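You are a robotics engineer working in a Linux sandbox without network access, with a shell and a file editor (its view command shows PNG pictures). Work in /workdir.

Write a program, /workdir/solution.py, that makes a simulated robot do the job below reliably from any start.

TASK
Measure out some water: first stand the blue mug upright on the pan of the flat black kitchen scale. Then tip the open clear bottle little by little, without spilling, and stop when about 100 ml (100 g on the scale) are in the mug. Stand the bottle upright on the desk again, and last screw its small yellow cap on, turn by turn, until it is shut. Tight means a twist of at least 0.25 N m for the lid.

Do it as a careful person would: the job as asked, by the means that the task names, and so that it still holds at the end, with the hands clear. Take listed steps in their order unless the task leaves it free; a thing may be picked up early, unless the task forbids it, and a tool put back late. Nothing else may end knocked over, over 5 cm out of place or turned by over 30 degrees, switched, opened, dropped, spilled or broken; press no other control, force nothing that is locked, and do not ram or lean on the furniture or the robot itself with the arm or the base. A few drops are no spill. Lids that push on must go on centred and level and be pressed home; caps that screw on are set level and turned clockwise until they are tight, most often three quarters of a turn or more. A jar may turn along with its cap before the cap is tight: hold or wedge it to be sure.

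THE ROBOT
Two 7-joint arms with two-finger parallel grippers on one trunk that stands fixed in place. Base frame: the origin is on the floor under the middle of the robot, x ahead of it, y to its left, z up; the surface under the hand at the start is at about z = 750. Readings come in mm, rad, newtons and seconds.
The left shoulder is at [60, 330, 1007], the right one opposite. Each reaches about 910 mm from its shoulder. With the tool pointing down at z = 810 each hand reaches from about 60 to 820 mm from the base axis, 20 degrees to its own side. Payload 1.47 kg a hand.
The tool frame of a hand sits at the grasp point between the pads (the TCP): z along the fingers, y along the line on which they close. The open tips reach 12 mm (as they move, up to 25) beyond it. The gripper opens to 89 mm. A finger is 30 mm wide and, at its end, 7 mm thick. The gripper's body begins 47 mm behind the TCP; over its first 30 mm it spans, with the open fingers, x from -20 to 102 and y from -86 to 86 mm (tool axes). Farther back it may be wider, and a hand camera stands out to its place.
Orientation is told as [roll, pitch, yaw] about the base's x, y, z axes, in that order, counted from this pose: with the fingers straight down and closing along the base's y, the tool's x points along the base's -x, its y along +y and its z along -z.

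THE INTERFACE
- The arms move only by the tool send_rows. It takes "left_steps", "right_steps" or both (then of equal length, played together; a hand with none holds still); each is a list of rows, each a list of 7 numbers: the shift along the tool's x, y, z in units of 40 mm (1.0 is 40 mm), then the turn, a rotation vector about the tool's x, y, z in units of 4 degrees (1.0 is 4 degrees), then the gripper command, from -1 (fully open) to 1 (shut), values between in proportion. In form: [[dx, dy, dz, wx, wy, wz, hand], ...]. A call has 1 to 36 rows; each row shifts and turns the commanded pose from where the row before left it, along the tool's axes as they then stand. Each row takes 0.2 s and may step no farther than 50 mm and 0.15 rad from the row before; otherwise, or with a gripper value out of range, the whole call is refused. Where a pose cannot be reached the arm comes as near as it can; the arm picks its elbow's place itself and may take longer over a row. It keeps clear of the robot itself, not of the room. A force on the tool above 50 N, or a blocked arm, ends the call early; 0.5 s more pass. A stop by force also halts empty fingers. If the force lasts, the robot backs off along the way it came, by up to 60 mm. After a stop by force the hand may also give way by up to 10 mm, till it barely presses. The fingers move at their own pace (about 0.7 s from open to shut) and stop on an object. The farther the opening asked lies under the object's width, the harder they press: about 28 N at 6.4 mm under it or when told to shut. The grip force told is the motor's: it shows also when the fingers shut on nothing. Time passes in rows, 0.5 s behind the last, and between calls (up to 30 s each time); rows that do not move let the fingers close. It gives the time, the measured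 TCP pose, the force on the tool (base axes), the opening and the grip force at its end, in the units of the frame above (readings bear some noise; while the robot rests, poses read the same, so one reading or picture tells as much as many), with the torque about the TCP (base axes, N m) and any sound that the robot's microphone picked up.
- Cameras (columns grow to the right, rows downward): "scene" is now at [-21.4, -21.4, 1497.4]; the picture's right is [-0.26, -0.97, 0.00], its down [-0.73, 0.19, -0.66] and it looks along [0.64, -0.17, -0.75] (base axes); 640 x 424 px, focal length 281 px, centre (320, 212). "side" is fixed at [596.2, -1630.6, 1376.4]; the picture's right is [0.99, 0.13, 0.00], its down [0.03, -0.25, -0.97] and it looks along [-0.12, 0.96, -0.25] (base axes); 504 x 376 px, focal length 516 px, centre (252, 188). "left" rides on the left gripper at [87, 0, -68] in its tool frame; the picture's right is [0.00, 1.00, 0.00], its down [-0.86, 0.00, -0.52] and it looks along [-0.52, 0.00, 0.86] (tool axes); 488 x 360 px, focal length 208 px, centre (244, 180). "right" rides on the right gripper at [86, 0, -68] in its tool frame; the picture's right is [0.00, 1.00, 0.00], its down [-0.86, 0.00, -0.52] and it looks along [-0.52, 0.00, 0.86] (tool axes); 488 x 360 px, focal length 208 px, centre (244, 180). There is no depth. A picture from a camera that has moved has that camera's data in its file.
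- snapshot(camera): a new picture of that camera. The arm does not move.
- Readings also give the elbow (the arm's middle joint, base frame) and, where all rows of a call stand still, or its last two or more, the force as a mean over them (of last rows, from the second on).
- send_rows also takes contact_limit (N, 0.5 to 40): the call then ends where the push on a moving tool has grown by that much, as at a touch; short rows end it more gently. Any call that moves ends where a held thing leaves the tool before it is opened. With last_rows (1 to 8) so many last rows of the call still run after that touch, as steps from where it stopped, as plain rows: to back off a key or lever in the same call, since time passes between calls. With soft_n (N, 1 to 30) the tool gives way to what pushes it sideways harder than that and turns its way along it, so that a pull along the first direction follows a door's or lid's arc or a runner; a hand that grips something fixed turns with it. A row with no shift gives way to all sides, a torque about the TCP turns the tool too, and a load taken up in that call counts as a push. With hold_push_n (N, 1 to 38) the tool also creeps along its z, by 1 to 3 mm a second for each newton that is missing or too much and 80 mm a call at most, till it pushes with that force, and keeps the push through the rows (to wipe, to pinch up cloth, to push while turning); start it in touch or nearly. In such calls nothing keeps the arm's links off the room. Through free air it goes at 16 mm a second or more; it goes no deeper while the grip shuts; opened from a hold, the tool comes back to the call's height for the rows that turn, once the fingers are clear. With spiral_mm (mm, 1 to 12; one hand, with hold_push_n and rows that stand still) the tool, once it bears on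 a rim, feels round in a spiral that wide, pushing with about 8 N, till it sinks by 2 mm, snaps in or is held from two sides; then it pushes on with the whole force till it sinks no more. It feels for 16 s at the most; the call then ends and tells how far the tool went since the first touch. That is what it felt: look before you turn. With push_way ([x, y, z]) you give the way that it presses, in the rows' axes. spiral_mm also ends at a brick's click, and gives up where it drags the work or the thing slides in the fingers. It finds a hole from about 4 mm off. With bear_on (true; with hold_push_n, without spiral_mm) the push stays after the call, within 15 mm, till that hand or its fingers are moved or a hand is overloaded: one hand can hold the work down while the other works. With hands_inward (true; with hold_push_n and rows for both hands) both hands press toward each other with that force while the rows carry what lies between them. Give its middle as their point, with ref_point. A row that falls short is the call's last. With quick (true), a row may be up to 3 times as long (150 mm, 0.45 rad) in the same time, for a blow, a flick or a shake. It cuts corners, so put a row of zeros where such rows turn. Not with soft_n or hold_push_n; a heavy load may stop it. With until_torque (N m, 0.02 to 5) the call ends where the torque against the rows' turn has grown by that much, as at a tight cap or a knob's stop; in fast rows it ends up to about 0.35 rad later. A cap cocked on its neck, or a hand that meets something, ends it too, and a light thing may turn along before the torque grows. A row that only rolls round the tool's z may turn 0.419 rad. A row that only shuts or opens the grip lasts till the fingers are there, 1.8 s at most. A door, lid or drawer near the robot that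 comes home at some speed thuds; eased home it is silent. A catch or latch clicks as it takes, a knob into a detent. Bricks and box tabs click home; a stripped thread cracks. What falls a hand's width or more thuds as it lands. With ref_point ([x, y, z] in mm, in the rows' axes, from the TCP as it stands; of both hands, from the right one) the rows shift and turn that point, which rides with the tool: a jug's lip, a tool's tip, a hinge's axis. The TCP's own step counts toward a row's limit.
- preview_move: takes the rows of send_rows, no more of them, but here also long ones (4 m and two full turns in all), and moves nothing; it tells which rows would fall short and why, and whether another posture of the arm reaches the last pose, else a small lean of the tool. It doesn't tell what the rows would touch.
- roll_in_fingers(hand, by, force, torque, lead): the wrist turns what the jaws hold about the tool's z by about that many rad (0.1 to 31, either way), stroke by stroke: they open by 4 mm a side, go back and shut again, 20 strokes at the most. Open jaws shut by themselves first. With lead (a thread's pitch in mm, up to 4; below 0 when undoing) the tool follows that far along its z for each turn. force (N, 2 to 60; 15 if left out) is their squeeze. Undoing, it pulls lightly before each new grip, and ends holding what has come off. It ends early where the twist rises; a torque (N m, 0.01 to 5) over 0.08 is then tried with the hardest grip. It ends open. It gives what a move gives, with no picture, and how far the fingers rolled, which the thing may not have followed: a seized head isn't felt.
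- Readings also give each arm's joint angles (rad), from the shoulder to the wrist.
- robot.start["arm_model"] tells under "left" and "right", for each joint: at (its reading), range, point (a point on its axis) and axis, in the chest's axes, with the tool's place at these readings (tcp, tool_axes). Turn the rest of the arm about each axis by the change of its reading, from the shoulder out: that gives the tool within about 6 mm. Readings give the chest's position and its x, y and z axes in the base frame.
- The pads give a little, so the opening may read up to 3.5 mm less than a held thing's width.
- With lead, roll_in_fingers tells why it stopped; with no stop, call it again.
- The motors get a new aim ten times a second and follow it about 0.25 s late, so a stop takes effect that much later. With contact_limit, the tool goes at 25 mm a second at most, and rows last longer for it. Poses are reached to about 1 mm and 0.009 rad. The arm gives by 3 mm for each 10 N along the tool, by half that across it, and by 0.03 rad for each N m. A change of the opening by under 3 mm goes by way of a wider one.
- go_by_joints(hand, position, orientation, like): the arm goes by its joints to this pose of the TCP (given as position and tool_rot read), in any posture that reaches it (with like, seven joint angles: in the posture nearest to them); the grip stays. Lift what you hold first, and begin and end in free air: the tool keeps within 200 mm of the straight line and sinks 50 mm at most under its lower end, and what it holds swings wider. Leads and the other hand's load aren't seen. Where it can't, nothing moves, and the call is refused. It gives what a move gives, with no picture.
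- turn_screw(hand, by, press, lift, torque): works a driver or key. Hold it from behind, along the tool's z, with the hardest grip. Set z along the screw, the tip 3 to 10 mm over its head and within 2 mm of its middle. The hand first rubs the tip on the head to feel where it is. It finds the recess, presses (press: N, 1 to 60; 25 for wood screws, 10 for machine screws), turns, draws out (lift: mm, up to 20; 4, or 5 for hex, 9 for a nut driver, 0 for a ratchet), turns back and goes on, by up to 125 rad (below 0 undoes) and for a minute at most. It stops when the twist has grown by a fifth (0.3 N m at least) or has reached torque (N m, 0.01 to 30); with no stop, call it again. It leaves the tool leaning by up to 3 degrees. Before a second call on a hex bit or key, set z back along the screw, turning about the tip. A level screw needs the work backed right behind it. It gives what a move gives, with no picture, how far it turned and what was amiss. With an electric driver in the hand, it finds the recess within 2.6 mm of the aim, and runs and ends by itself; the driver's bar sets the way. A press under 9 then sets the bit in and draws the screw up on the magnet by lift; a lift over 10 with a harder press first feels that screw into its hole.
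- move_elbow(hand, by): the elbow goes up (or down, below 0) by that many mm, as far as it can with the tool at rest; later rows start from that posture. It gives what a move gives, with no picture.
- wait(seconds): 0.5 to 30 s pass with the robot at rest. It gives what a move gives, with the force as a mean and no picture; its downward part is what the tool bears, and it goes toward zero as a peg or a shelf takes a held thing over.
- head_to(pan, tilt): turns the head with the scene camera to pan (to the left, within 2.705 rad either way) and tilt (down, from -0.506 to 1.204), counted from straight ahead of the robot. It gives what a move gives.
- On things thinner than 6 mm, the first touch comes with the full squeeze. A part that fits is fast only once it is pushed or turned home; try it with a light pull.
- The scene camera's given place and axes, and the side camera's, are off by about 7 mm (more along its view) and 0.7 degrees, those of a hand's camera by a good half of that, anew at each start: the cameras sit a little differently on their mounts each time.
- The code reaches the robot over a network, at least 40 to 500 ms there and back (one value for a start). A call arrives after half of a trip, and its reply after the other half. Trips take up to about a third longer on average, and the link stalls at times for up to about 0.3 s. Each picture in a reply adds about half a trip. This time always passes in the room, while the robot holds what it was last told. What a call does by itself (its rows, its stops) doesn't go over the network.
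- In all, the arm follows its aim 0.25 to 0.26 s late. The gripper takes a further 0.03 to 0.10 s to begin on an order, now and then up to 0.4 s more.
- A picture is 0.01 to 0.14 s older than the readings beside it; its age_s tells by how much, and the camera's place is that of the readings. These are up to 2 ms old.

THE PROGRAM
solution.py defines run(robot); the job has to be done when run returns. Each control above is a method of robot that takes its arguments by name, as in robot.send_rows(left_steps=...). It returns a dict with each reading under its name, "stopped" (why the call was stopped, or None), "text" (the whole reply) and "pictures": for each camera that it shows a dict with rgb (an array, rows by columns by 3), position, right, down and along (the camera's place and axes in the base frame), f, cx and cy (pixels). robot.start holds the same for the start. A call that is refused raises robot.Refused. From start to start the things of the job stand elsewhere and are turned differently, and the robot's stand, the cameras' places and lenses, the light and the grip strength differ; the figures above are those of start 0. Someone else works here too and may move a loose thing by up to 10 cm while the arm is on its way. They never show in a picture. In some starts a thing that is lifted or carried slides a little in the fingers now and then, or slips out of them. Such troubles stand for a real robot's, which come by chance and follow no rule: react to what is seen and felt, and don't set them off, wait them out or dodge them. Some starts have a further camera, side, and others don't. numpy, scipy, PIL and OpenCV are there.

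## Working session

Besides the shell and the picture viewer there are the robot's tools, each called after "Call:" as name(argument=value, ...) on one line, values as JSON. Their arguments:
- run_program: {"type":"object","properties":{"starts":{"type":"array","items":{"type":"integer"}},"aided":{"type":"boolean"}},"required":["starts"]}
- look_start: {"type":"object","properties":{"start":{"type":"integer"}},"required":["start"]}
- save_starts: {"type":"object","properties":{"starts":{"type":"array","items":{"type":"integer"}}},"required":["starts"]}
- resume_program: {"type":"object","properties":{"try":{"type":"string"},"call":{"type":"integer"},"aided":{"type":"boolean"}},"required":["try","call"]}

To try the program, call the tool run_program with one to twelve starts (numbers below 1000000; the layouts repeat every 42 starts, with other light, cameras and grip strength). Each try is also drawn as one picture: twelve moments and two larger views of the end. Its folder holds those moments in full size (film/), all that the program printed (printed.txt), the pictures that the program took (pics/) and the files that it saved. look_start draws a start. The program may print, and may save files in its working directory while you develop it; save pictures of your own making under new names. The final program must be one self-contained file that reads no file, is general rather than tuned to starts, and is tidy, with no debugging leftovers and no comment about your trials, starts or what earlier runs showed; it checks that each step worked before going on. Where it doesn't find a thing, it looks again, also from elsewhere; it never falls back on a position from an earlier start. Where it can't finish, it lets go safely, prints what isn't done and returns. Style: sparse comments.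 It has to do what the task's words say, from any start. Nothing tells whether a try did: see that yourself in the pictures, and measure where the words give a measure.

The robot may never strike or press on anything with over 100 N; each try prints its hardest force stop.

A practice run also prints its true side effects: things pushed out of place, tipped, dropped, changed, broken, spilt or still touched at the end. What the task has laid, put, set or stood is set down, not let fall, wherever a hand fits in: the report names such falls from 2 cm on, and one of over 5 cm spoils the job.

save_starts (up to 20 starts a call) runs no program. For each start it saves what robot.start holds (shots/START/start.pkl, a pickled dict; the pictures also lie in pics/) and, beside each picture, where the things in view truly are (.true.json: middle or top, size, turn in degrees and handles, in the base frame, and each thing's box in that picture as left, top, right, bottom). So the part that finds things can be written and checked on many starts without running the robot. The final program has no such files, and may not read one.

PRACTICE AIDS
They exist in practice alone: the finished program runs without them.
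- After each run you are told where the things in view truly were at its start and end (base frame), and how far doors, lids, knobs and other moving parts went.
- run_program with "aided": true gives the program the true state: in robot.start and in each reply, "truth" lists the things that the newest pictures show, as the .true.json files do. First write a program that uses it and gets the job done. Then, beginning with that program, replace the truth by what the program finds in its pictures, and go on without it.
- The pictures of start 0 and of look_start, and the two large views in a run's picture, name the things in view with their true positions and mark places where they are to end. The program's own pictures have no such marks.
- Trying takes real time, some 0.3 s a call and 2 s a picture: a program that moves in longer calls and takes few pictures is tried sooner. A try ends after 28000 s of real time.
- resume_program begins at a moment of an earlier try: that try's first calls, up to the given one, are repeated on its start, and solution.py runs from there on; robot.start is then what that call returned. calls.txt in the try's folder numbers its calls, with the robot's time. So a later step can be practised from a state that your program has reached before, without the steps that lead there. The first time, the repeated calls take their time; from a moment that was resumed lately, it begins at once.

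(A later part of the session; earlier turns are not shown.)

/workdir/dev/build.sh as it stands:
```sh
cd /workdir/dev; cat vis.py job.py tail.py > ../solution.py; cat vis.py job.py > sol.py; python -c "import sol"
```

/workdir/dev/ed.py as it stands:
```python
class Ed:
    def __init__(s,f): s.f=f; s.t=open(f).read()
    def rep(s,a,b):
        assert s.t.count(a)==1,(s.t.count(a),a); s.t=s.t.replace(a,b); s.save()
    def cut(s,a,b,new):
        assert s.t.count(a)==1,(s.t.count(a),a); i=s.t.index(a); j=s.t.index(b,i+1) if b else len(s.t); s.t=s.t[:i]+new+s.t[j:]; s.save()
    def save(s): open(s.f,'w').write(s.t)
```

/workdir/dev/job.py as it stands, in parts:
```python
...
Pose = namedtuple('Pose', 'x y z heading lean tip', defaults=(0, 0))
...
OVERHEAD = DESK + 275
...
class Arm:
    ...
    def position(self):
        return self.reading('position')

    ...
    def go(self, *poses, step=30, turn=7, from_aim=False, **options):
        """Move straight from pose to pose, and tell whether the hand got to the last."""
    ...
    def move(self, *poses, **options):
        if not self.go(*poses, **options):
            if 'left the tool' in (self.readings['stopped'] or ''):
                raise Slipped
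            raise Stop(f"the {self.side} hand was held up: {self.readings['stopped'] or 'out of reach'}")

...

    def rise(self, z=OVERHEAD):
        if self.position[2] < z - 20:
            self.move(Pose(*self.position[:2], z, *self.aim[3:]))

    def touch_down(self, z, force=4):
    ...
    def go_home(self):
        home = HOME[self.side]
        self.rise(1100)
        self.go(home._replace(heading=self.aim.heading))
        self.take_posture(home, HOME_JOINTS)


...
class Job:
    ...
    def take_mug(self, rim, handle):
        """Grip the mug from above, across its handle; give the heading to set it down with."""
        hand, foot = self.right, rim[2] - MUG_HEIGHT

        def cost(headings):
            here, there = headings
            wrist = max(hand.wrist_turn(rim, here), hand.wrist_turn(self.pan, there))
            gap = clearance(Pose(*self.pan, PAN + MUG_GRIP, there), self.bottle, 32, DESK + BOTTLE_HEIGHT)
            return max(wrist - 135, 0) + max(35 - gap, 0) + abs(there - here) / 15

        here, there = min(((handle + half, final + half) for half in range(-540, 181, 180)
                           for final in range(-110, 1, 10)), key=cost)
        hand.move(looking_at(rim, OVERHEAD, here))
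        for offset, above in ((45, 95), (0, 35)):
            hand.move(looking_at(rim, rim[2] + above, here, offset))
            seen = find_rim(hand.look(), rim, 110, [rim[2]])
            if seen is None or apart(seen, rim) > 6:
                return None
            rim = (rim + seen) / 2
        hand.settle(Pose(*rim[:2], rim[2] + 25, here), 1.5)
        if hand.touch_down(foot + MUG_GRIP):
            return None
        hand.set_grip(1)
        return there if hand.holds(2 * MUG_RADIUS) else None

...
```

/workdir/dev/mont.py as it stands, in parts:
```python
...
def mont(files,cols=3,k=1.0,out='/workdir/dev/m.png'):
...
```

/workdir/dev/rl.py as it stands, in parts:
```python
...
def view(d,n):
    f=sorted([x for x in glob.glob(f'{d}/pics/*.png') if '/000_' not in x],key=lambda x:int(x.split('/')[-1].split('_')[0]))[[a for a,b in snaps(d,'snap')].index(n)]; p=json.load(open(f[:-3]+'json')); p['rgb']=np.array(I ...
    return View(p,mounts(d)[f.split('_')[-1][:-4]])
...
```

```bash
cd /workdir && cat dev/rl.py dev/mont.py; ls runs/016_start136/pics | tail -n 40 | tr '\n' ' '; grep -A1 'held_cap' runs/016_start136/log.txt | tail -n 9;  grep '^23[3-9]' runs/016_start136/log.txt | cut -c1-100
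```

```text
import json,re,glob,numpy as np
from PIL import Image
from sol import *
def mounts(d):
    m=[np.array(re.search(r'\[(.*?)\]',l)[1].split(),float) for l in open(d+'/log.txt') if '= calibrate [' in l]
    return {'left':m[0],'right':m[-1]}
def view(d,n):
    f=sorted([x for x in glob.glob(f'{d}/pics/*.png') if '/000_' not in x],key=lambda x:int(x.split('/')[-1].split('_')[0]))[[a for a,b in snaps(d,'snap')].index(n)]; p=json.load(open(f[:-3]+'json')); p['rgb']=np.array(Image.open(f).convert('RGB'))
    return View(p,mounts(d)[f.split('_')[-1][:-4]])
def snaps(d,pat):
    L=open(d+'/log.txt').read().split('\n')
    return [(int(l.split()[0]),L[i+1]) for i,l in enumerate(L) if ' snap ' in l and re.search(pat,l)]
def vec(l): return np.array(re.search(r'\[(.*?)\]',l)[1].replace(',',' ').split(),float)
import sys,numpy as np
from PIL import Image,ImageDraw
def mont(files,cols=3,k=1.0,out='/workdir/dev/m.png'):
    ims=[]
    for f in files:
        im=Image.open(f).convert('RGB') if isinstance(f,str) else Image.fromarray(f).convert('RGB')
        im=im.resize((int(im.width*k),int(im.height*k)),Image.BICUBIC)
        if isinstance(f,str): ImageDraw.Draw(im).text((3,3),f.split('/')[-1],fill=(255,0,255))
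        ims.append(im)
    w=max(i.width for i in ims);h=max(i.height for i in ims)
    M=Image.new('RGB',(w*min(cols,len(ims)),h*((len(ims)+cols-1)//cols)))
    for i,im in enumerate(ims): M.paste(im,(w*(i%cols),h*(i//cols)))
    M.save(out)
if __name__=='__main__': mont(sys.argv[3:],int(sys.argv[1]),float(sys.argv[2]))
208_left.json 208_left.png 210_left.json 210_left.png 215_left.json 215_left.png 217_left.json 217_left.png 221_left.json 221_left.png 222_left.json 222_left.png 232_left.json 232_left.png 235_left.json 235_left.png 237_left.json 237_left.png 241_left.json 241_left.png 243_left.json 243_left.png 247_left.json 247_left.png 249_left.json 249_left.png 259_left.json 259_left.png 261_left.json 261_left.png 263_left.json 263_left.png 267_left.json 267_left.png 269_left.json 269_left.png 274_left.json 274_left.png 275_left.json 275_left.png --
231 snap left held_cap<take_cap
     = find_cap [450.7 148. ] 0.27
--
233 snap left held_cap<check_cap
     = find_cap [451.8 145.2] 0.25
--
238 snap left held_cap<check_cap
     = find_cap [354.1  15.5] 0.23
233 snap left held_cap<check_cap
234 take_cap<cap_bottle  l 395.8 [454.7, 148.3, 1027.3] [   0.1   -0.1 -127.6] F [-0.5, 0.5, 0.7] o 
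235 set_cap<cap_bottle  l 398.4 [350.0, 16.0, 1022.5] [  0.   -0.1 179.9] F [-0.5, -0.1, -0.9] o 31.
236 search<locate_bottle  l 399.6 [354.7, 16.2, 1025.0] [  0.1  -0.1 180. ] F [0.7, -0.1, -0.3] o 31
237 snap left search<locate_bottle
238 snap left held_cap<check_cap
239 set_cap<cap_bottle  l 402.4 [408.5, 17.7, 1002.6] [ -0.3   0.3 179.9] F [0.2, -0.1, 0.1] o 31.0 
```

```bash
cd /workdir/dev && python - <<'EOF'
from rl import *
from mont import mont
d='/workdir/runs/016_start136'
ims=[]
for n in (183,185,190,207,209,214,231,233,238):
    v=view(d,n); ims.append(np.uint8(v.rgb[190:340,160:330]))
mont(ims,3,2.2)
EOF
```

```text
(no output)
```

View /workdir/dev/m.png

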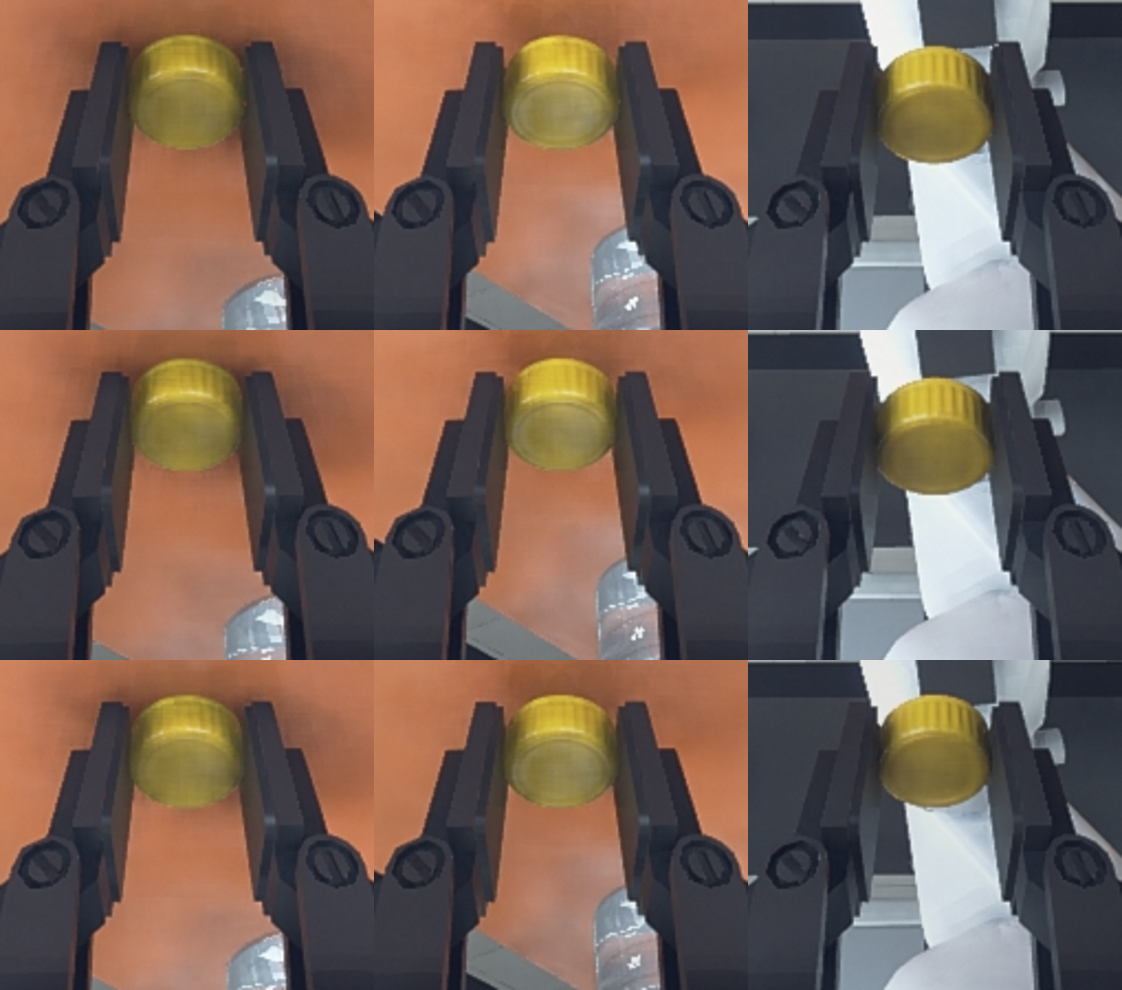

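```bash
cd /workdir/dev && cat > e.py <<'EOF'
from ed import Ed
j=Ed('job.py')
j.rep("""        here, there = min(((handle + half, final + half) for half in range(-540, 181, 180)
                           for final in range(-110, 1, 10)), key=cost)
""","""        turns = (np.arange(-110, 1, 10) - handle + 180) % 360 - 180
        here, there = min(((h, h + turn) for h in handle - np.arange(0, 721, 180) for turn in turns), key=cost)
""")
j.rep("""        self.rise(1100)
        self.go(home._replace(heading=self.aim.heading))
""","""        self.rise()
        self.go(self.aim._replace(z=home.z), home._replace(heading=self.aim.heading))
""")
j.rep("""    def rise(self, z=OVERHEAD):
        if self.position[2] < z - 20:
            self.move(Pose(*self.position[:2], z, *self.aim[3:]))
""","""    def rise(self):
        if self.position[2] < OVERHEAD - 20:
            self.move(Pose(*self.position[:2], OVERHEAD, *self.aim[3:]))
""")
EOF
python e.py && sh build.sh && grep -n 'rise(' job.py; for s in 140; do grep -c . ../runs/016_start$s/log.txt; grep -E '^[0-9]+ ' ../runs/016_start$s/log.txt | grep -v snap | awk '{print $2}' | uniq -c | tr '\n' ' '; done; grep -E 'tip_to|read_display' ../runs/016_start140/log.txt | sed -E 's/.* r ([0-9.]+) \[.*\] \[ *([-0-9.]+).* F .*/\1:\2/; s/.*read_display ([0-9None]+).*/g\1/' | tr '\n' ' '
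```

```text
126:    def rise(self):
153:        self.rise()
244:        arm.rise()
339:        hand.rise()
619:        hand.rise()
679:                hand.rise()
684:        hand.rise()
537
     16 survey       1 search<locate_mug       6 take_mug<place_mug       5 carry_mug<place_mug       3 release_mug<place_mug       1 search<locate_mug       4 take_bottle<measure_water       1 search<locate_bottle       2 take_bottle<measure_water       1 preview       5 take_bottle<measure_water       1 grip_bottle<take_bottle       3 pour<measure_water       1 carry_bottle<pour       2 tip_to<pour       1 preview       1 watch_display<pour      32 tip_to<trickle       1 tip_to<pour       1 pour<measure_water      34 tip_to<trickle       1 tip_to<pour       1 pour<measure_water       1 tip_to<stand_bottle       3 stand_bottle<measure_water       1 tip_to<stand_bottle       1 carry_bottle<stand_bottle       3 set_bottle_down<stand_bottle       1 grip_bottle<set_bottle_down       1 take_cap<cap_bottle       1 search<take_cap       7 take_cap<cap_bottle       1 set_cap<cap_bottle       1 search<locate_bottle       5 set_cap<cap_bottle       1 roll<tighten       3 tighten<cap_bottle       4 stand_clear       5 leave_bottle<stand_clear g0 gNone gNone gNone 157.3:61.7 160.6:82.3 g300 g300 g300 167.7:83.1 g300 169.1:84. g300 170.5:84.8 g300 171.9:85.2 g300 173.3:85.9 g300 174.7:86.8 g300 176.1:87. g300 177.4:87.3 g300 178.8:87.6 g300 180.2:87.9 g300 181.6:88.2 g300 183.0:88.4 g301 184.3:88.7 g314 185.7:88.6 g322 187.1:88.6 g329 188.5:88.9 g333 189.9:88.9 g341 191.4:88.9 g346 192.7:89.3 g351 194.1:89.3 g357 195.5:89.6 g362 196.8:89.4 g369 198.2:89.4 g376 199.6:89.4 g381 201.0:89.4 g384 202.4:89.4 g387 203.7:89.4 g387 205.1:89.4 g388 206.5:89.4 g389 207.9:89.8 g391 209.3:89.8 g395 210.7:89.8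 g399 212.4:85.9 g396 g396 g396 216.0:86.9 g396 217.5:87.5 g396 218.8:87.9 g396 220.2:87.8 g396 221.6:87.7 g396 223.0:87.7 g396 224.4:88. g396 225.7:88. g396 227.1:88. g396 228.5:88.3 g396 229.9:88.3 g396 231.3:88.6 g396 232.7:88.6 g396 234.1:88.6 g396 235.5:88.5 g396 236.9:88.5 g396 238.2:88.8 g396 239.6:88.8 g396 241.0:88.8 g396 242.4:89.2 g396 243.8:89.2 g396 245.2:89.2 g396 246.6:89. g396 247.9:89.5 g396 249.3:89.3 g396 250.7:89.4 g396 252.1:89.6 g396 253.5:89.6 g396 254.8:89.8 g396 256.2:89.8 g396 257.6:89.7 g396 258.9:90.2 g397 260.3:90.2 g398 261.7:90. g399 263.5:86.2 g403 g403 267.0:82.3 278.7:-0.2 
```

Call:
run_program(starts=[175,177,187,188,189,190,191,192,193,194,195,196])

```text
start 175: the program ran to its end; ended at 326 s after 256 calls; force stops 0; side effects: none; picture: runs/017_start175/film.png
truly, at the start (base frame, mm): mug middle [453.0, -349.0, 797.0], turned -92.0 degrees; kitchen scale pan top [548.0, -70.0, 768.0], turned -90.0 degrees; water bottle middle [586.0, 90.0, 856.0], turned 172.0 degrees; orange desk middle [767.0, 380.0, 375.0], turned -90.0 degrees; lid middle [500.0, 200.0, 756.0], turned -90.0 degrees; kitchen scale tare button middle [444.0, -125.0, 769.0], slid to -0.0 (shut 0.0, open 2.0)
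truly, at the end (base frame, mm): mug middle [549.0, -85.0, 815.0], turned -91.0 degrees; kitchen scale pan top [548.0, -70.0, 768.0], turned -90.0 degrees; water bottle middle [442.0, 67.0, 856.0], turned 168.0 degrees; orange desk middle [767.0, 380.0, 375.0], turned -90.0 degrees; lid middle [442.0, 67.0, 960.0], turned -45.0 degrees; kitchen scale tare button middle [444.0, -125.0, 769.0], slid to -0.0 (shut 0.0, open 2.0); kitchen scale middle [530.0, -70.0, 759.0], turned -90.0 degrees; spare white queen middle [672.0, 355.0, 765.0], turned -90.0 degrees; clock start and pause key middle [665.0, 148.0, 767.0], slid to -0.0 (shut 0.0, open 2.0); clock lever middle [708.0, 130.0, 800.0], turned to 3.5 degrees (shut -4.0, open 4.0); clock plus one minute key middle [665.0, 124.0, 767.0], slid to -0.0 (shut 0.0, open 2.0); spare black queen middle [697.0, 347.0, 765.0], turned -90.0 degrees
truly, parts that move: kitchen scale tare button slides from 0 (shut) to 2 (open) mm: -0 at the start, -0 to -0 on the way, -0 at the end; clock lever turns from -4 (shut) to 4 (open) degrees: 3.5 at the start, 3.5 to 3.5 on the way, 3.5 at the end; clock start and pause key slides from 0 (shut) to 2 (open) mm: -0 at the start, -0 to -0 on the way, -0 at the end; clock plus one minute key slides from 0 (shut) to 2 (open) mm: -0 at the start, -0 to -0 on the way, -0 at the end; clock reset key slides from 0 (shut) to 2 (open) mm: -0 at the start, -0 to -0 on the way, -0 at the end; tester clear key slides from 0 (shut) to 2 (open) mm: -0 at the start, -0 to -0 on the way, -0 at the end; tester ping key slides from 0 (shut) to 2 (open) mm: -0 at the start, -0 to -0 on the way, -0 at the end
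Done: 98 g of water are in the mug and the bottle is shut.

start 177: the program ran to its end; ended at 320 s after 220 calls; force stops 0; side effects: none; picture: runs/017_start177/film.png
truly, at the start (base frame, mm): mug middle [430.0, -250.0, 797.0], turned -85.0 degrees; kitchen scale pan top [498.0, -20.0, 768.0], turned -90.0 degrees; water bottle middle [491.0, 120.0, 856.0], turned -68.0 degrees; orange desk middle [717.0, 430.0, 375.0], turned -90.0 degrees; kitchen scale tare button middle [394.0, -75.0, 769.0], slid to -0.0 (shut 0.0, open 2.0); lid middle [450.0, 250.0, 756.0], turned -90.0 degrees; kitchen scale middle [480.0, -20.0, 759.0], turned -90.0 degrees
truly, at the end (base frame, mm): mug middle [497.0, -37.0, 815.0], turned -90.0 degrees; kitchen scale pan top [498.0, -20.0, 768.0], turned -90.0 degrees; water bottle middle [411.0, 117.0, 856.0], turned -67.0 degrees; orange desk middle [717.0, 430.0, 375.0], turned -90.0 degrees; lid middle [411.0, 117.0, 960.0], turned -52.0 degrees; kitchen scale tare button middle [394.0, -75.0, 769.0], slid to -0.0 (shut 0.0, open 2.0); kitchen scale middle [480.0, -20.0, 759.0], turned -90.0 degrees; clock lever middle [658.0, 180.0, 800.0], turned to 3.5 degrees (shut -4.0, open 4.0); clock start and pause key middle [615.0, 198.0, 767.0], slid to -0.0 (shut 0.0, open 2.0); clock plus one minute key middle [615.0, 174.0, 767.0], slid to -0.0 (shut 0.0, open 2.0); clock reset key middle [615.0, 150.0, 767.0], slid to -0.0 (shut 0.0, open 2.0); chess clock middle [645.0, 180.0, 773.0], turned -90.0 degrees; spare white queen middle [622.0, 405.0, 765.0], turned -90.0 degrees; spare black queen middle [647.0, 397.0, 765.0], turned -90.0 degrees; wooden piece tray middle [632.0, 435.0, 757.0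], turned -86.0 degrees
truly, parts that move: kitchen scale tare button slides from 0 (shut) to 2 (open) mm: -0 at the start, -0 to -0 on the way, -0 at the end; clock lever turns from -4 (shut) to 4 (open) degrees: 3.5 at the start, 3.5 to 3.5 on the way, 3.5 at the end; clock reset key slides from 0 (shut) to 2 (open) mm: -0 at the start, -0 to -0 on the way, -0 at the end; clock plus one minute key slides from 0 (shut) to 2 (open) mm: -0 at the start, -0 to -0 on the way, -0 at the end; tester clear key slides from 0 (shut) to 2 (open) mm: -0 at the start, -0 to -0 on the way, -0 at the end; tester ping key slides from 0 (shut) to 2 (open) mm: -0 at the start, -0 to -0 on the way, -0 at the end; clock start and pause key slides from 0 (shut) to 2 (open) mm: -0 at the start, -0 to -0 on the way, -0 at the end
Done: 104 g of water are in the mug and the bottle is shut.

start 187: the program ran to its end; ended at 292 s after 207 calls; force stops 0; side effects: none; picture: runs/017_start187/film.png
truly, at the start (base frame, mm): mug middle [539.0, -271.0, 797.0], turned -55.0 degrees; kitchen scale pan top [548.0, -70.0, 768.0], turned -90.0 degrees; water bottle middle [541.0, 116.0, 856.0], turned -152.0 degrees; orange desk middle [767.0, 380.0, 375.0], turned -90.0 degrees; kitchen scale tare button middle [444.0, -125.0, 769.0], slid to -0.0 (shut 0.0, open 2.0); lid middle [500.0, 200.0, 756.0], turned -90.0 degrees
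truly, at the end (base frame, mm): mug middle [558.0, -87.0, 815.0], turned -61.0 degrees; kitchen scale pan top [548.0, -70.0, 768.0], turned -90.0 degrees; water bottle middle [442.0, 64.0, 856.0], turned -163.0 degrees; orange desk middle [767.0, 380.0, 375.0], turned -90.0 degrees; lid middle [442.0, 64.0, 960.0], turned -47.0 degrees; kitchen scale tare button middle [444.0, -125.0, 769.0], slid to -0.0 (shut 0.0, open 2.0); kitchen scale middle [530.0, -70.0, 759.0], turned -90.0 degrees; spare white queen middle [672.0, 355.0, 765.0], turned -90.0 degrees; clock start and pause key middle [665.0, 148.0, 767.0], slid to -0.0 (shut 0.0, open 2.0); clock lever middle [708.0, 130.0, 800.0], turned to 3.5 degrees (shut -4.0, open 4.0); clock plus one minute key middle [665.0, 124.0, 767.0], slid to -0.0 (shut 0.0, open 2.0); spare black queen middle [697.0, 347.0, 765.0], turned -90.0 degrees
truly, parts that move: kitchen scale tare button slides from 0 (shut) to 2 (open) mm: -0 at the start, -0 to -0 on the way, -0 at the end; clock lever turns from -4 (shut) to 4 (open) degrees: 3.5 at the start, 3.5 to 3.5 on the way, 3.5 at the end; clock start and pause key slides from 0 (shut) to 2 (open) mm: -0 at the start, -0 to -0 on the way, -0 at the end; clock plus one minute key slides from 0 (shut) to 2 (open) mm: -0 at the start, -0 to -0 on the way, -0 at the end; clock reset key slides from 0 (shut) to 2 (open) mm: -0 at the start, -0 to -0 on the way, -0 at the end; tester clear key slides from 0 (shut) to 2 (open) mm: -0 at the start, -0 to -0 on the way, -0 at the end; tester ping key slides from 0 (shut) to 2 (open) mm: -0 at the start, -0 to -0 on the way, -0 at the end
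Done: 97 g of water are in the mug and the bottle is shut.

start 188: the program ran to its end; ended at 285 s after 208 calls; force stops 0; side effects: none; picture: runs/017_start188/film.png
truly, at the start (base frame, mm): mug middle [420.0, -298.0, 797.0], turned -90.0 degrees; kitchen scale pan top [448.0, -120.0, 768.0], turned -90.0 degrees; water bottle middle [485.0, 160.0, 856.0], turned 178.0 degrees; orange desk middle [667.0, 330.0, 375.0], turned -90.0 degrees; kitchen scale tare button middle [344.0, -175.0, 769.0], slid to -0.0 (shut 0.0, open 2.0); kitchen scale middle [430.0, -120.0, 759.0], turned -90.0 degrees; lid middle [400.0, 150.0, 756.0], turned -90.0 degrees; clock lever middle [608.0, 80.0, 800.0], turned to 3.5 degrees (shut -4.0, open 4.0); chess clock middle [595.0, 80.0, 773.0], turned -90.0 degrees; wooden piece tray middle [582.0, 335.0, 757.0], turned -86.0 degrees
truly, at the end (base frame, mm): mug middle [449.0, -137.0, 815.0], turned -90.0 degrees; kitchen scale pan top [448.0, -120.0, 768.0], turned -90.0 degrees; water bottle middle [378.0, 17.0, 856.0], turned -164.0 degrees; orange desk middle [667.0, 330.0, 375.0], turned -90.0 degrees; lid middle [378.0, 17.0, 960.0], turned -59.0 degrees; kitchen scale tare button middle [344.0, -175.0, 769.0], slid to -0.0 (shut 0.0, open 2.0); kitchen scale middle [430.0, -120.0, 759.0], turned -90.0 degrees; spare white queen middle [572.0, 305.0, 765.0], turned -90.0 degrees; spare black queen middle [597.0, 297.0, 765.0], turned -90.0 degrees; wooden piece tray middle [582.0, 335.0, 757.0], turned -86.0 degrees; clock lever middle [608.0, 80.0, 800.0], turned to 3.5 degrees (shut -4.0, open 4.0); clock start and pause key middle [565.0, 98.0, 767.0], slid to -0.0 (shut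 0.0, open 2.0); clock plus one minute key middle [565.0, 74.0, 767.0], slid to -0.0 (shut 0.0, open 2.0); chess clock middle [595.0, 80.0, 773.0], turned -90.0 degrees; white serial lead middle [687.0, 222.0, 755.0]
truly, parts that move: kitchen scale tare button slides from 0 (shut) to 2 (open) mm: -0 at the start, -0 to -0 on the way, -0 at the end; clock lever turns from -4 (shut) to 4 (open) degrees: 3.5 at the start, 3.5 to 3.5 on the way, 3.5 at the end; clock reset key slides from 0 (shut) to 2 (open) mm: -0 at the start, -0 to -0 on the way, -0 at the end; tester clear key slides from 0 (shut) to 2 (open) mm: -0 at the start, -0 to -0 on the way, -0 at the end; clock start and pause key slides from 0 (shut) to 2 (open) mm: -0 at the start, -0 to -0 on the way, -0 at the end; clock plus one minute key slides from 0 (shut) to 2 (open) mm: -0 at the start, -0 to -0 on the way, -0 at the end; tester ping key slides from 0 (shut) to 2 (open) mm: -0 at the start, -0 to -0 on the way, -0 at the end
Done: 101 g of water are in the mug and the bottle is shut.

start 189: the program ran to its end; ended at 313 s after 213 calls; force stops 0; side effects: none; picture: runs/017_start189/film.png
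truly, at the start (base frame, mm): mug middle [412.0, -311.0, 797.0], turned -163.0 degrees; kitchen scale pan top [498.0, -70.0, 768.0], turned -90.0 degrees; water bottle middle [555.0, 88.0, 856.0], turned -109.0 degrees; orange desk middle [717.0, 380.0, 375.0], turned -90.0 degrees; kitchen scale tare button middle [394.0, -125.0, 769.0], slid to -0.0 (shut 0.0, open 2.0); kitchen scale middle [480.0, -70.0, 759.0], turned -90.0 degrees; lid middle [450.0, 200.0, 756.0], turned -90.0 degrees; clock lever middle [658.0, 130.0, 800.0], turned to 3.5 degrees (shut -4.0, open 4.0)
truly, at the end (base frame, mm): mug middle [493.0, -86.0, 815.0], turned -110.0 degrees; kitchen scale pan top [498.0, -70.0, 768.0], turned -90.0 degrees; water bottle middle [411.0, 63.0, 856.0], turned -99.0 degrees; orange desk middle [717.0, 380.0, 375.0], turned -90.0 degrees; lid middle [411.0, 63.0, 960.0], turned -51.0 degrees; kitchen scale tare button middle [394.0, -125.0, 769.0], slid to -0.0 (shut 0.0, open 2.0); kitchen scale middle [480.0, -70.0, 759.0], turned -90.0 degrees; spare white queen middle [622.0, 355.0, 765.0], turned -90.0 degrees; clock lever middle [658.0, 130.0, 800.0], turned to 3.5 degrees (shut -4.0, open 4.0); clock start and pause key middle [615.0, 148.0, 767.0], slid to -0.0 (shut 0.0, open 2.0); spare black queen middle [647.0, 347.0, 765.0], turned -90.0 degrees; clock plus one minute key middle [615.0, 124.0, 767.0], slid to -0.0 (shut 0.0, open 2.0); wooden piece tray middle [632.0, 385.0, 757.0], turned -86.0 degrees; chess clock middle [645.0, 130.0, 773.0], turned -90.0 degrees; clock reset key middle [615.0, 100.0, 767.0], slid to -0.0 (shut 0.0, open 2.0)
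truly, parts that move: kitchen scale tare button slides from 0 (shut) to 2 (open) mm: -0 at the start, -0 to -0 on the way, -0 at the end; clock lever turns from -4 (shut) to 4 (open) degrees: 3.5 at the start, 3.5 to 3.5 on the way, 3.5 at the end; tester ping key slides from 0 (shut) to 2 (open) mm: -0 at the start, -0 to -0 on the way, -0 at the end; tester clear key slides from 0 (shut) to 2 (open) mm: -0 at the start, -0 to -0 on the way, -0 at the end; clock plus one minute key slides from 0 (shut) to 2 (open) mm: -0 at the start, -0 to -0 on the way, -0 at the end; clock start and pause key slides from 0 (shut) to 2 (open) mm: -0 at the start, -0 to -0 on the way, -0 at the end; clock reset key slides from 0 (shut) to 2 (open) mm: -0 at the start, -0 to -0 on the way, -0 at the end; top desk pedestal drawer slides from 0 (shut) to 455 (open) mm: 0 at the start, 0 to 0 on the way, 0 at the end
Done: 100 g of water are in the mug and the bottle is shut.

start 190: the program ran to its end; ended at 303 s after 213 calls; force stops 0; side effects: none; picture: runs/017_start190/film.png
truly, at the start (base frame, mm): mug middle [500.0, -311.0, 797.0], turned -29.0 degrees; kitchen scale pan top [498.0, -70.0, 768.0], turned -90.0 degrees; water bottle middle [511.0, 113.0, 856.0], turned 36.0 degrees; orange desk middle [717.0, 380.0, 375.0], turned -90.0 degrees; lid middle [450.0, 200.0, 756.0], turned -90.0 degrees; kitchen scale tare button middle [394.0, -125.0, 769.0], slid to -0.0 (shut 0.0, open 2.0); kitchen scale middle [480.0, -70.0, 759.0], turned -90.0 degrees; clock lever middle [658.0, 130.0, 800.0], turned to 3.5 degrees (shut -4.0, open 4.0); chess clock middle [645.0, 130.0, 773.0], turned -90.0 degrees
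truly, at the end (base frame, mm): mug middle [512.0, -80.0, 815.0], turned -31.0 degrees; kitchen scale pan top [498.0, -70.0, 768.0], turned -90.0 degrees; water bottle middle [408.0, 64.0, 856.0], turned 52.0 degrees; orange desk middle [717.0, 380.0, 375.0], turned -90.0 degrees; lid middle [408.0, 64.0, 960.0], turned -46.0 degrees; kitchen scale tare button middle [394.0, -125.0, 769.0], slid to -0.0 (shut 0.0, open 2.0); kitchen scale middle [480.0, -70.0, 759.0], turned -90.0 degrees; spare white queen middle [622.0, 355.0, 765.0], turned -90.0 degrees; clock lever middle [658.0, 130.0, 800.0], turned to 3.5 degrees (shut -4.0, open 4.0); clock start and pause key middle [615.0, 148.0, 767.0], slid to -0.0 (shut 0.0, open 2.0); spare black queen middle [647.0, 347.0, 765.0], turned -90.0 degrees; clock plus one minute key middle [615.0, 124.0, 767.0], slid to -0.0 (shut 0.0, open 2.0); wooden piece tray middle [632.0, 385.0, 757.0], turned -86.0 degrees; chess clock middle [645.0, 130.0, 773.0], turned -90.0 degrees; clock reset key middle [615.0, 100.0, 767.0], slid to -0.0 (shut 0.0, open 2.0)
truly, parts that move: kitchen scale tare button slides from 0 (shut) to 2 (open) mm: -0 at the start, -0 to -0 on the way, -0 at the end; clock lever turns from -4 (shut) to 4 (open) degrees: 3.5 at the start, 3.5 to 3.5 on the way, 3.5 at the end; clock start and pause key slides from 0 (shut) to 2 (open) mm: -0 at the start, -0 to -0 on the way, -0 at the end; tester ping key slides from 0 (shut) to 2 (open) mm: -0 at the start, -0 to -0 on the way, -0 at the end; tester clear key slides from 0 (shut) to 2 (open) mm: -0 at the start, -0 to -0 on the way, -0 at the end; clock plus one minute key slides from 0 (shut) to 2 (open) mm: -0 at the start, -0 to -0 on the way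, -0 at the end; clock reset key slides from 0 (shut) to 2 (open) mm: -0 at the start, -0 to -0 on the way, -0 at the end
Done: 97 g of water are in the mug and the bottle is shut.

start 191: the program ran to its end; ended at 107 s after 97 calls; force stops 0; side effects: none; picture: runs/017_start191/film.png
truly, at the start (base frame, mm): mug middle [519.0, -360.0, 797.0], turned -158.0 degrees; kitchen scale pan top [548.0, -70.0, 768.0], turned -90.0 degrees; water bottle middle [530.0, 66.0, 856.0], turned 100.0 degrees; orange desk middle [767.0, 380.0, 375.0], turned -90.0 degrees; kitchen scale tare button middle [444.0, -125.0, 769.0], slid to -0.0 (shut 0.0, open 2.0)
truly, at the end (base frame, mm): mug middle [519.0, -360.0, 797.0], turned -158.0 degrees; kitchen scale pan top [548.0, -70.0, 768.0], turned -90.0 degrees; water bottle middle [530.0, 66.0, 856.0], turned 100.0 degrees; orange desk middle [767.0, 380.0, 375.0], turned -90.0 degrees; insulating tape middle [675.0, -380.0, 759.0], turned -90.0 degrees; stubby screwdriver middle [730.0, -310.0, 766.0], turned 10.0 degrees; pen middle [720.0, -250.0, 755.0], turned -10.0 degrees; kitchen scale tare button middle [444.0, -125.0, 769.0], slid to -0.0 (shut 0.0, open 2.0); lid middle [500.0, 200.0, 756.0], turned -90.0 degrees; kitchen scale middle [530.0, -70.0, 759.0], turned -90.0 degrees; block battery middle [860.0, -220.0, 774.0], turned -70.0 degrees; clock lever middle [708.0, 130.0, 800.0], turned to 3.5 degrees (shut -4.0, open 4.0)
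truly, parts that move: kitchen scale tare button slides from 0 (shut) to 2 (open) mm: -0 at the start, -0 to -0 on the way, -0 at the end; clock lever turns from -4 (shut) to 4 (open) degrees: 3.5 at the start, 3.5 to 3.5 on the way, 3.5 at the end; clock plus one minute key slides from 0 (shut) to 2 (open) mm: -0 at the start, -0 to -0 on the way, -0 at the end; clock reset key slides from 0 (shut) to 2 (open) mm: -0 at the start, -0 to -0 on the way, -0 at the end; clock start and pause key slides from 0 (shut) to 2 (open) mm: -0 at the start, -0 to -0 on the way, -0 at the end
Stopped: the mug did not get onto the pan. Not done: standing the mug on the scale; pouring 100 g and standing the bottle; screwing the cap on; taking the hands away

start 192: the program ran to its end; ended at 328 s after 295 calls; force stops 0; side effects: none; picture: runs/017_start192/film.png
truly, at the start (base frame, mm): mug middle [479.0, -208.0, 797.0], turned 29.0 degrees; kitchen scale pan top [498.0, -20.0, 768.0], turned -90.0 degrees; water bottle middle [371.0, 228.0, 856.0], turned 40.0 degrees; orange desk middle [717.0, 430.0, 375.0], turned -90.0 degrees; kitchen scale tare button middle [394.0, -75.0, 769.0], slid to -0.0 (shut 0.0, open 2.0); kitchen scale middle [480.0, -20.0, 759.0], turned -90.0 degrees
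truly, at the end (base frame, mm): mug middle [511.0, -22.0, 815.0], turned 0.0 degrees; kitchen scale pan top [498.0, -20.0, 768.0], turned -90.0 degrees; water bottle middle [409.0, 118.0, 856.0], turned 22.0 degrees; orange desk middle [717.0, 430.0, 375.0], turned -90.0 degrees; lid middle [409.0, 118.0, 960.0], turned -50.0 degrees; kitchen scale tare button middle [394.0, -75.0, 769.0], slid to -0.0 (shut 0.0, open 2.0); kitchen scale middle [480.0, -20.0, 759.0], turned -90.0 degrees; clock lever middle [658.0, 180.0, 800.0], turned to 3.5 degrees (shut -4.0, open 4.0); clock start and pause key middle [615.0, 198.0, 767.0], slid to -0.0 (shut 0.0, open 2.0); clock plus one minute key middle [615.0, 174.0, 767.0], slid to -0.0 (shut 0.0, open 2.0); clock reset key middle [615.0, 150.0, 767.0], slid to -0.0 (shut 0.0, open 2.0); chess clock middle [645.0, 180.0, 773.0], turned -90.0 degrees; spare white queen middle [622.0, 405.0, 765.0], turned -90.0 degrees; spare black queen middle [647.0, 397.0, 765.0], turned -90.0 degrees; wooden piece tray middle [632.0, 435.0, 757.0], turned -86.0 degrees
truly, parts that move: kitchen scale tare button slides from 0 (shut) to 2 (open) mm: -0 at the start, -0 to -0 on the way, -0 at the end; clock lever turns from -4 (shut) to 4 (open) degrees: 3.5 at the start, 3.5 to 3.5 on the way, 3.5 at the end; clock reset key slides from 0 (shut) to 2 (open) mm: -0 at the start, -0 to -0 on the way, -0 at the end; tester clear key slides from 0 (shut) to 2 (open) mm: -0 at the start, -0 to -0 on the way, -0 at the end; tester ping key slides from 0 (shut) to 2 (open) mm: -0 at the start, -0 to -0 on the way, -0 at the end; clock plus one minute key slides from 0 (shut) to 2 (open) mm: -0 at the start, -0 to -0 on the way, -0 at the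 end; clock start and pause key slides from 0 (shut) to 2 (open) mm: -0 at the start, -0 to -0 on the way, -0 at the end; top desk pedestal drawer slides from 0 (shut) to 455 (open) mm: 0 at the start, 0 to 0 on the way, 0 at the end
Done: 101 g of water are in the mug and the bottle is shut.

start 193: the program ran to its end; ended at 287 s after 213 calls; force stops 0; side effects: none; picture: runs/017_start193/film.png
truly, at the start (base frame, mm): mug middle [435.0, -303.0, 797.0], turned -149.0 degrees; kitchen scale pan top [498.0, -120.0, 768.0], turned -90.0 degrees; water bottle middle [532.0, 150.0, 856.0], turned 4.0 degrees; orange desk middle [717.0, 330.0, 375.0], turned -90.0 degrees; lid middle [450.0, 150.0, 756.0], turned -90.0 degrees; kitchen scale tare button middle [394.0, -175.0, 769.0], slid to -0.0 (shut 0.0, open 2.0)
truly, at the end (base frame, mm): mug middle [494.0, -135.0, 815.0], turned -109.0 degrees; kitchen scale pan top [498.0, -120.0, 768.0], turned -90.0 degrees; water bottle middle [407.0, 17.0, 856.0], turned 12.0 degrees; orange desk middle [717.0, 330.0, 375.0], turned -90.0 degrees; lid middle [407.0, 17.0, 960.0], turned -48.0 degrees; kitchen scale tare button middle [394.0, -175.0, 769.0], slid to -0.0 (shut 0.0, open 2.0); kitchen scale middle [480.0, -120.0, 759.0], turned -90.0 degrees; spare white queen middle [622.0, 305.0, 765.0], turned -90.0 degrees; spare black queen middle [647.0, 297.0, 765.0], turned -90.0 degrees; wooden piece tray middle [632.0, 335.0, 757.0], turned -86.0 degrees; clock lever middle [658.0, 80.0, 800.0], turned to 3.5 degrees (shut -4.0, open 4.0); clock plus one minute key middle [615.0, 74.0, 767.0], slid to -0.0 (shut 0.0, open 2.0)
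truly, parts that move: kitchen scale tare button slides from 0 (shut) to 2 (open) mm: -0 at the start, -0 to -0 on the way, -0 at the end; clock lever turns from -4 (shut) to 4 (open) degrees: 3.5 at the start, 3.5 to 3.5 on the way, 3.5 at the end; clock reset key slides from 0 (shut) to 2 (open) mm: -0 at the start, -0 to -0 on the way, -0 at the end; tester ping key slides from 0 (shut) to 2 (open) mm: -0 at the start, -0 to -0 on the way, -0 at the end; clock start and pause key slides from 0 (shut) to 2 (open) mm: -0 at the start, -0 to -0 on the way, -0 at the end; clock plus one minute key slides from 0 (shut) to 2 (open) mm: -0 at the start, -0 to -0 on the way, -0 at the end; tester clear key slides from 0 (shut) to 2 (open) mm: -0 at the start, -0 to -0 on the way, -0 at the end
Done: 97 g of water are in the mug and the bottle is shut.

start 194: the program ran to its end; ended at 289 s after 226 calls; force stops 0; side effects: none; picture: runs/017_start194/film.png
truly, at the start (base frame, mm): mug middle [490.0, -298.0, 797.0], turned -43.0 degrees; kitchen scale pan top [548.0, -120.0, 768.0], turned -90.0 degrees; water bottle middle [570.0, 43.0, 856.0], turned -165.0 degrees; orange desk middle [767.0, 330.0, 375.0], turned -90.0 degrees; kitchen scale tare button middle [444.0, -175.0, 769.0], slid to -0.0 (shut 0.0, open 2.0); kitchen scale middle [530.0, -120.0, 759.0], turned -90.0 degrees; lid middle [500.0, 150.0, 756.0], turned -90.0 degrees
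truly, at the end (base frame, mm): mug middle [561.0, -132.0, 815.0], turned -40.0 degrees; kitchen scale pan top [548.0, -120.0, 768.0], turned -90.0 degrees; water bottle middle [433.0, 32.0, 856.0], turned -165.0 degrees; orange desk middle [767.0, 330.0, 375.0], turned -90.0 degrees; lid middle [433.0, 32.0, 960.0], turned -37.0 degrees; kitchen scale tare button middle [444.0, -175.0, 769.0], slid to -0.0 (shut 0.0, open 2.0); kitchen scale middle [530.0, -120.0, 759.0], turned -90.0 degrees; spare white queen middle [672.0, 305.0, 765.0], turned -90.0 degrees; wooden piece tray middle [682.0, 335.0, 757.0], turned -86.0 degrees; spare black queen middle [697.0, 297.0, 765.0], turned -90.0 degrees
truly, parts that move: kitchen scale tare button slides from 0 (shut) to 2 (open) mm: -0 at the start, -0 to -0 on the way, -0 at the end; clock lever turns from -4 (shut) to 4 (open) degrees: 3.5 at the start, 3.5 to 3.5 on the way, 3.5 at the end; clock start and pause key slides from 0 (shut) to 2 (open) mm: -0 at the start, -0 to -0 on the way, -0 at the end; clock plus one minute key slides from 0 (shut) to 2 (open) mm: -0 at the start, -0 to -0 on the way, -0 at the end; clock reset key slides from 0 (shut) to 2 (open) mm: -0 at the start, -0 to -0 on the way, -0 at the end; top desk pedestal drawer slides from 0 (shut) to 455 (open) mm: 0 at the start, 0 to 0 on the way, 0 at the end; tester clear key slides from 0 (shut) to 2 (open) mm: -0 at the start, -0 to -0 on the way, -0 at the end; tester ping key slides from 0 (shut) to 2 (open) mm: -0 at the start, -0 to -0 on the way, -0 at the end
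Done: 97 g of water are in the mug and the bottle is shut.

start 195: the program ran to its end; ended at 338 s after 217 calls; force stops 0; side effects: none; picture: runs/017_start195/film.png
truly, at the start (base frame, mm): mug middle [418.0, -387.0, 797.0], turned 26.0 degrees; kitchen scale pan top [448.0, -120.0, 768.0], turned -90.0 degrees; water bottle middle [381.0, 36.0, 856.0], turned 113.0 degrees; orange desk middle [667.0, 330.0, 375.0], turned -90.0 degrees; kitchen scale tare button middle [344.0, -175.0, 769.0], slid to -0.0 (shut 0.0, open 2.0); lid middle [400.0, 150.0, 756.0], turned -90.0 degrees; kitchen scale middle [430.0, -120.0, 759.0], turned -90.0 degrees; clock lever middle [608.0, 80.0, 800.0], turned to 3.5 degrees (shut -4.0, open 4.0); pen middle [620.0, -300.0, 755.0], turned -10.0 degrees; chess clock middle [595.0, 80.0, 773.0], turned -90.0 degrees; stubby screwdriver middle [630.0, -360.0, 766.0], turned 10.0 degrees; insulating tape middle [575.0, -430.0, 759.0], turned -90.0 degrees
truly, at the end (base frame, mm): mug middle [466.0, -117.0, 815.0], turned 0.0 degrees; kitchen scale pan top [448.0, -120.0, 768.0], turned -90.0 degrees; water bottle middle [373.0, 22.0, 856.0], turned 123.0 degrees; orange desk middle [667.0, 330.0, 375.0], turned -90.0 degrees; lid middle [373.0, 22.0, 960.0], turned -56.0 degrees; kitchen scale tare button middle [344.0, -175.0, 769.0], slid to -0.0 (shut 0.0, open 2.0); kitchen scale middle [430.0, -120.0, 759.0], turned -90.0 degrees; spare white queen middle [572.0, 305.0, 765.0], turned -90.0 degrees; spare black queen middle [597.0, 297.0, 765.0], turned -90.0 degrees; wooden piece tray middle [582.0, 335.0, 757.0], turned -86.0 degrees; clock lever middle [608.0, 80.0, 800.0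], turned to 3.5 degrees (shut -4.0, open 4.0); clock start and pause key middle [565.0, 98.0, 767.0], slid to -0.0 (shut 0.0, open 2.0); chess clock middle [595.0, 80.0, 773.0], turned -90.0 degrees; white serial lead middle [687.0, 222.0, 755.0]
truly, parts that move: kitchen scale tare button slides from 0 (shut) to 2 (open) mm: -0 at the start, -0 to -0 on the way, -0 at the end; clock lever turns from -4 (shut) to 4 (open) degrees: 3.5 at the start, 3.5 to 3.5 on the way, 3.5 at the end; clock start and pause key slides from 0 (shut) to 2 (open) mm: -0 at the start, -0 to -0 on the way, -0 at the end; clock plus one minute key slides from 0 (shut) to 2 (open) mm: -0 at the start, -0 to -0 on the way, -0 at the end; clock reset key slides from 0 (shut) to 2 (open) mm: -0 at the start, -0 to -0 on the way, -0 at the end; tester ping key slides from 0 (shut) to 2 (open) mm: -0 at the start, -0 to -0 on the way, -0 at the end; tester clear key slides from 0 (shut) to 2 (open) mm: -0 at the start, -0 to -0 on the way, -0 at the end
Done: 97 g of water are in the mug and the bottle is shut.

start 196: the program ran to its end; ended at 299 s after 215 calls; force stops 0; side effects: none; picture: runs/017_start196/film.png
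truly, at the start (base frame, mm): mug middle [435.0, -290.0, 797.0], turned -18.0 degrees; kitchen scale pan top [448.0, -70.0, 768.0], turned -90.0 degrees; water bottle middle [326.0, 126.0, 856.0], turned -8.0 degrees; orange desk middle [667.0, 380.0, 375.0], turned -90.0 degrees; kitchen scale tare button middle [344.0, -125.0, 769.0], slid to -0.0 (shut 0.0, open 2.0); lid middle [400.0, 200.0, 756.0], turned -90.0 degrees; kitchen scale middle [430.0, -70.0, 759.0], turned -90.0 degrees; clock lever middle [608.0, 130.0, 800.0], turned to 3.5 degrees (shut -4.0, open 4.0); spare white queen middle [572.0, 355.0, 765.0], turned -90.0 degrees; chess clock middle [595.0, 130.0, 773.0], turned -90.0 degrees; spare black queen middle [597.0, 347.0, 765.0], turned -90.0 degrees; wooden piece tray middle [582.0, 385.0, 757.0], turned -86.0 degrees
truly, at the end (base frame, mm): mug middle [463.0, -77.0, 815.0], turned -21.0 degrees; kitchen scale pan top [448.0, -70.0, 768.0], turned -90.0 degrees; water bottle middle [374.0, 64.0, 856.0], turned -27.0 degrees; orange desk middle [667.0, 380.0, 375.0], turned -90.0 degrees; lid middle [374.0, 64.0, 960.0], turned -57.0 degrees; kitchen scale tare button middle [344.0, -125.0, 769.0], slid to -0.0 (shut 0.0, open 2.0); kitchen scale middle [430.0, -70.0, 759.0], turned -90.0 degrees; spare white queen middle [572.0, 355.0, 765.0], turned -90.0 degrees; clock lever middle [608.0, 130.0, 800.0], turned to 3.5 degrees (shut -4.0, open 4.0); clock start and pause key middle [565.0, 148.0, 767.0], slid to -0.0 (shut 0.0, open 2.0); spare black queen middle [597.0, 347.0, 765.0], turned -90.0 degrees; clock plus one minute key middle [565.0, 124.0, 767.0], slid to -0.0 (shut 0.0, open 2.0); wooden piece tray middle [582.0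, 385.0, 757.0], turned -86.0 degrees; chess clock middle [595.0, 130.0, 773.0], turned -90.0 degrees; white jack plug middle [665.0, 186.0, 754.0], turned 9.0 degrees; white serial lead middle [687.0, 272.0, 755.0]
truly, parts that move: kitchen scale tare button slides from 0 (shut) to 2 (open) mm: -0 at the start, -0 to -0 on the way, -0 at the end; clock lever turns from -4 (shut) to 4 (open) degrees: 3.5 at the start, 3.5 to 3.5 on the way, 3.5 at the end; tester ping key slides from 0 (shut) to 2 (open) mm: -0 at the start, -0 to -0 on the way, -0 at the end; tester clear key slides from 0 (shut) to 2 (open) mm: -0 at the start, -0 to -0 on the way, -0 at the end; clock start and pause key slides from 0 (shut) to 2 (open) mm: -0 at the start, -0 to -0 on the way, -0 at the end; clock plus one minute key slides from 0 (shut) to 2 (open) mm: -0 at the start, -0 to -0 on the way, -0 at the end; clock reset key slides from 0 (shut) to 2 (open) mm: -0 at the start, -0 to -0 on the way, -0 at the end
Done: 99 g of water are in the mug and the bottle is shut.
```

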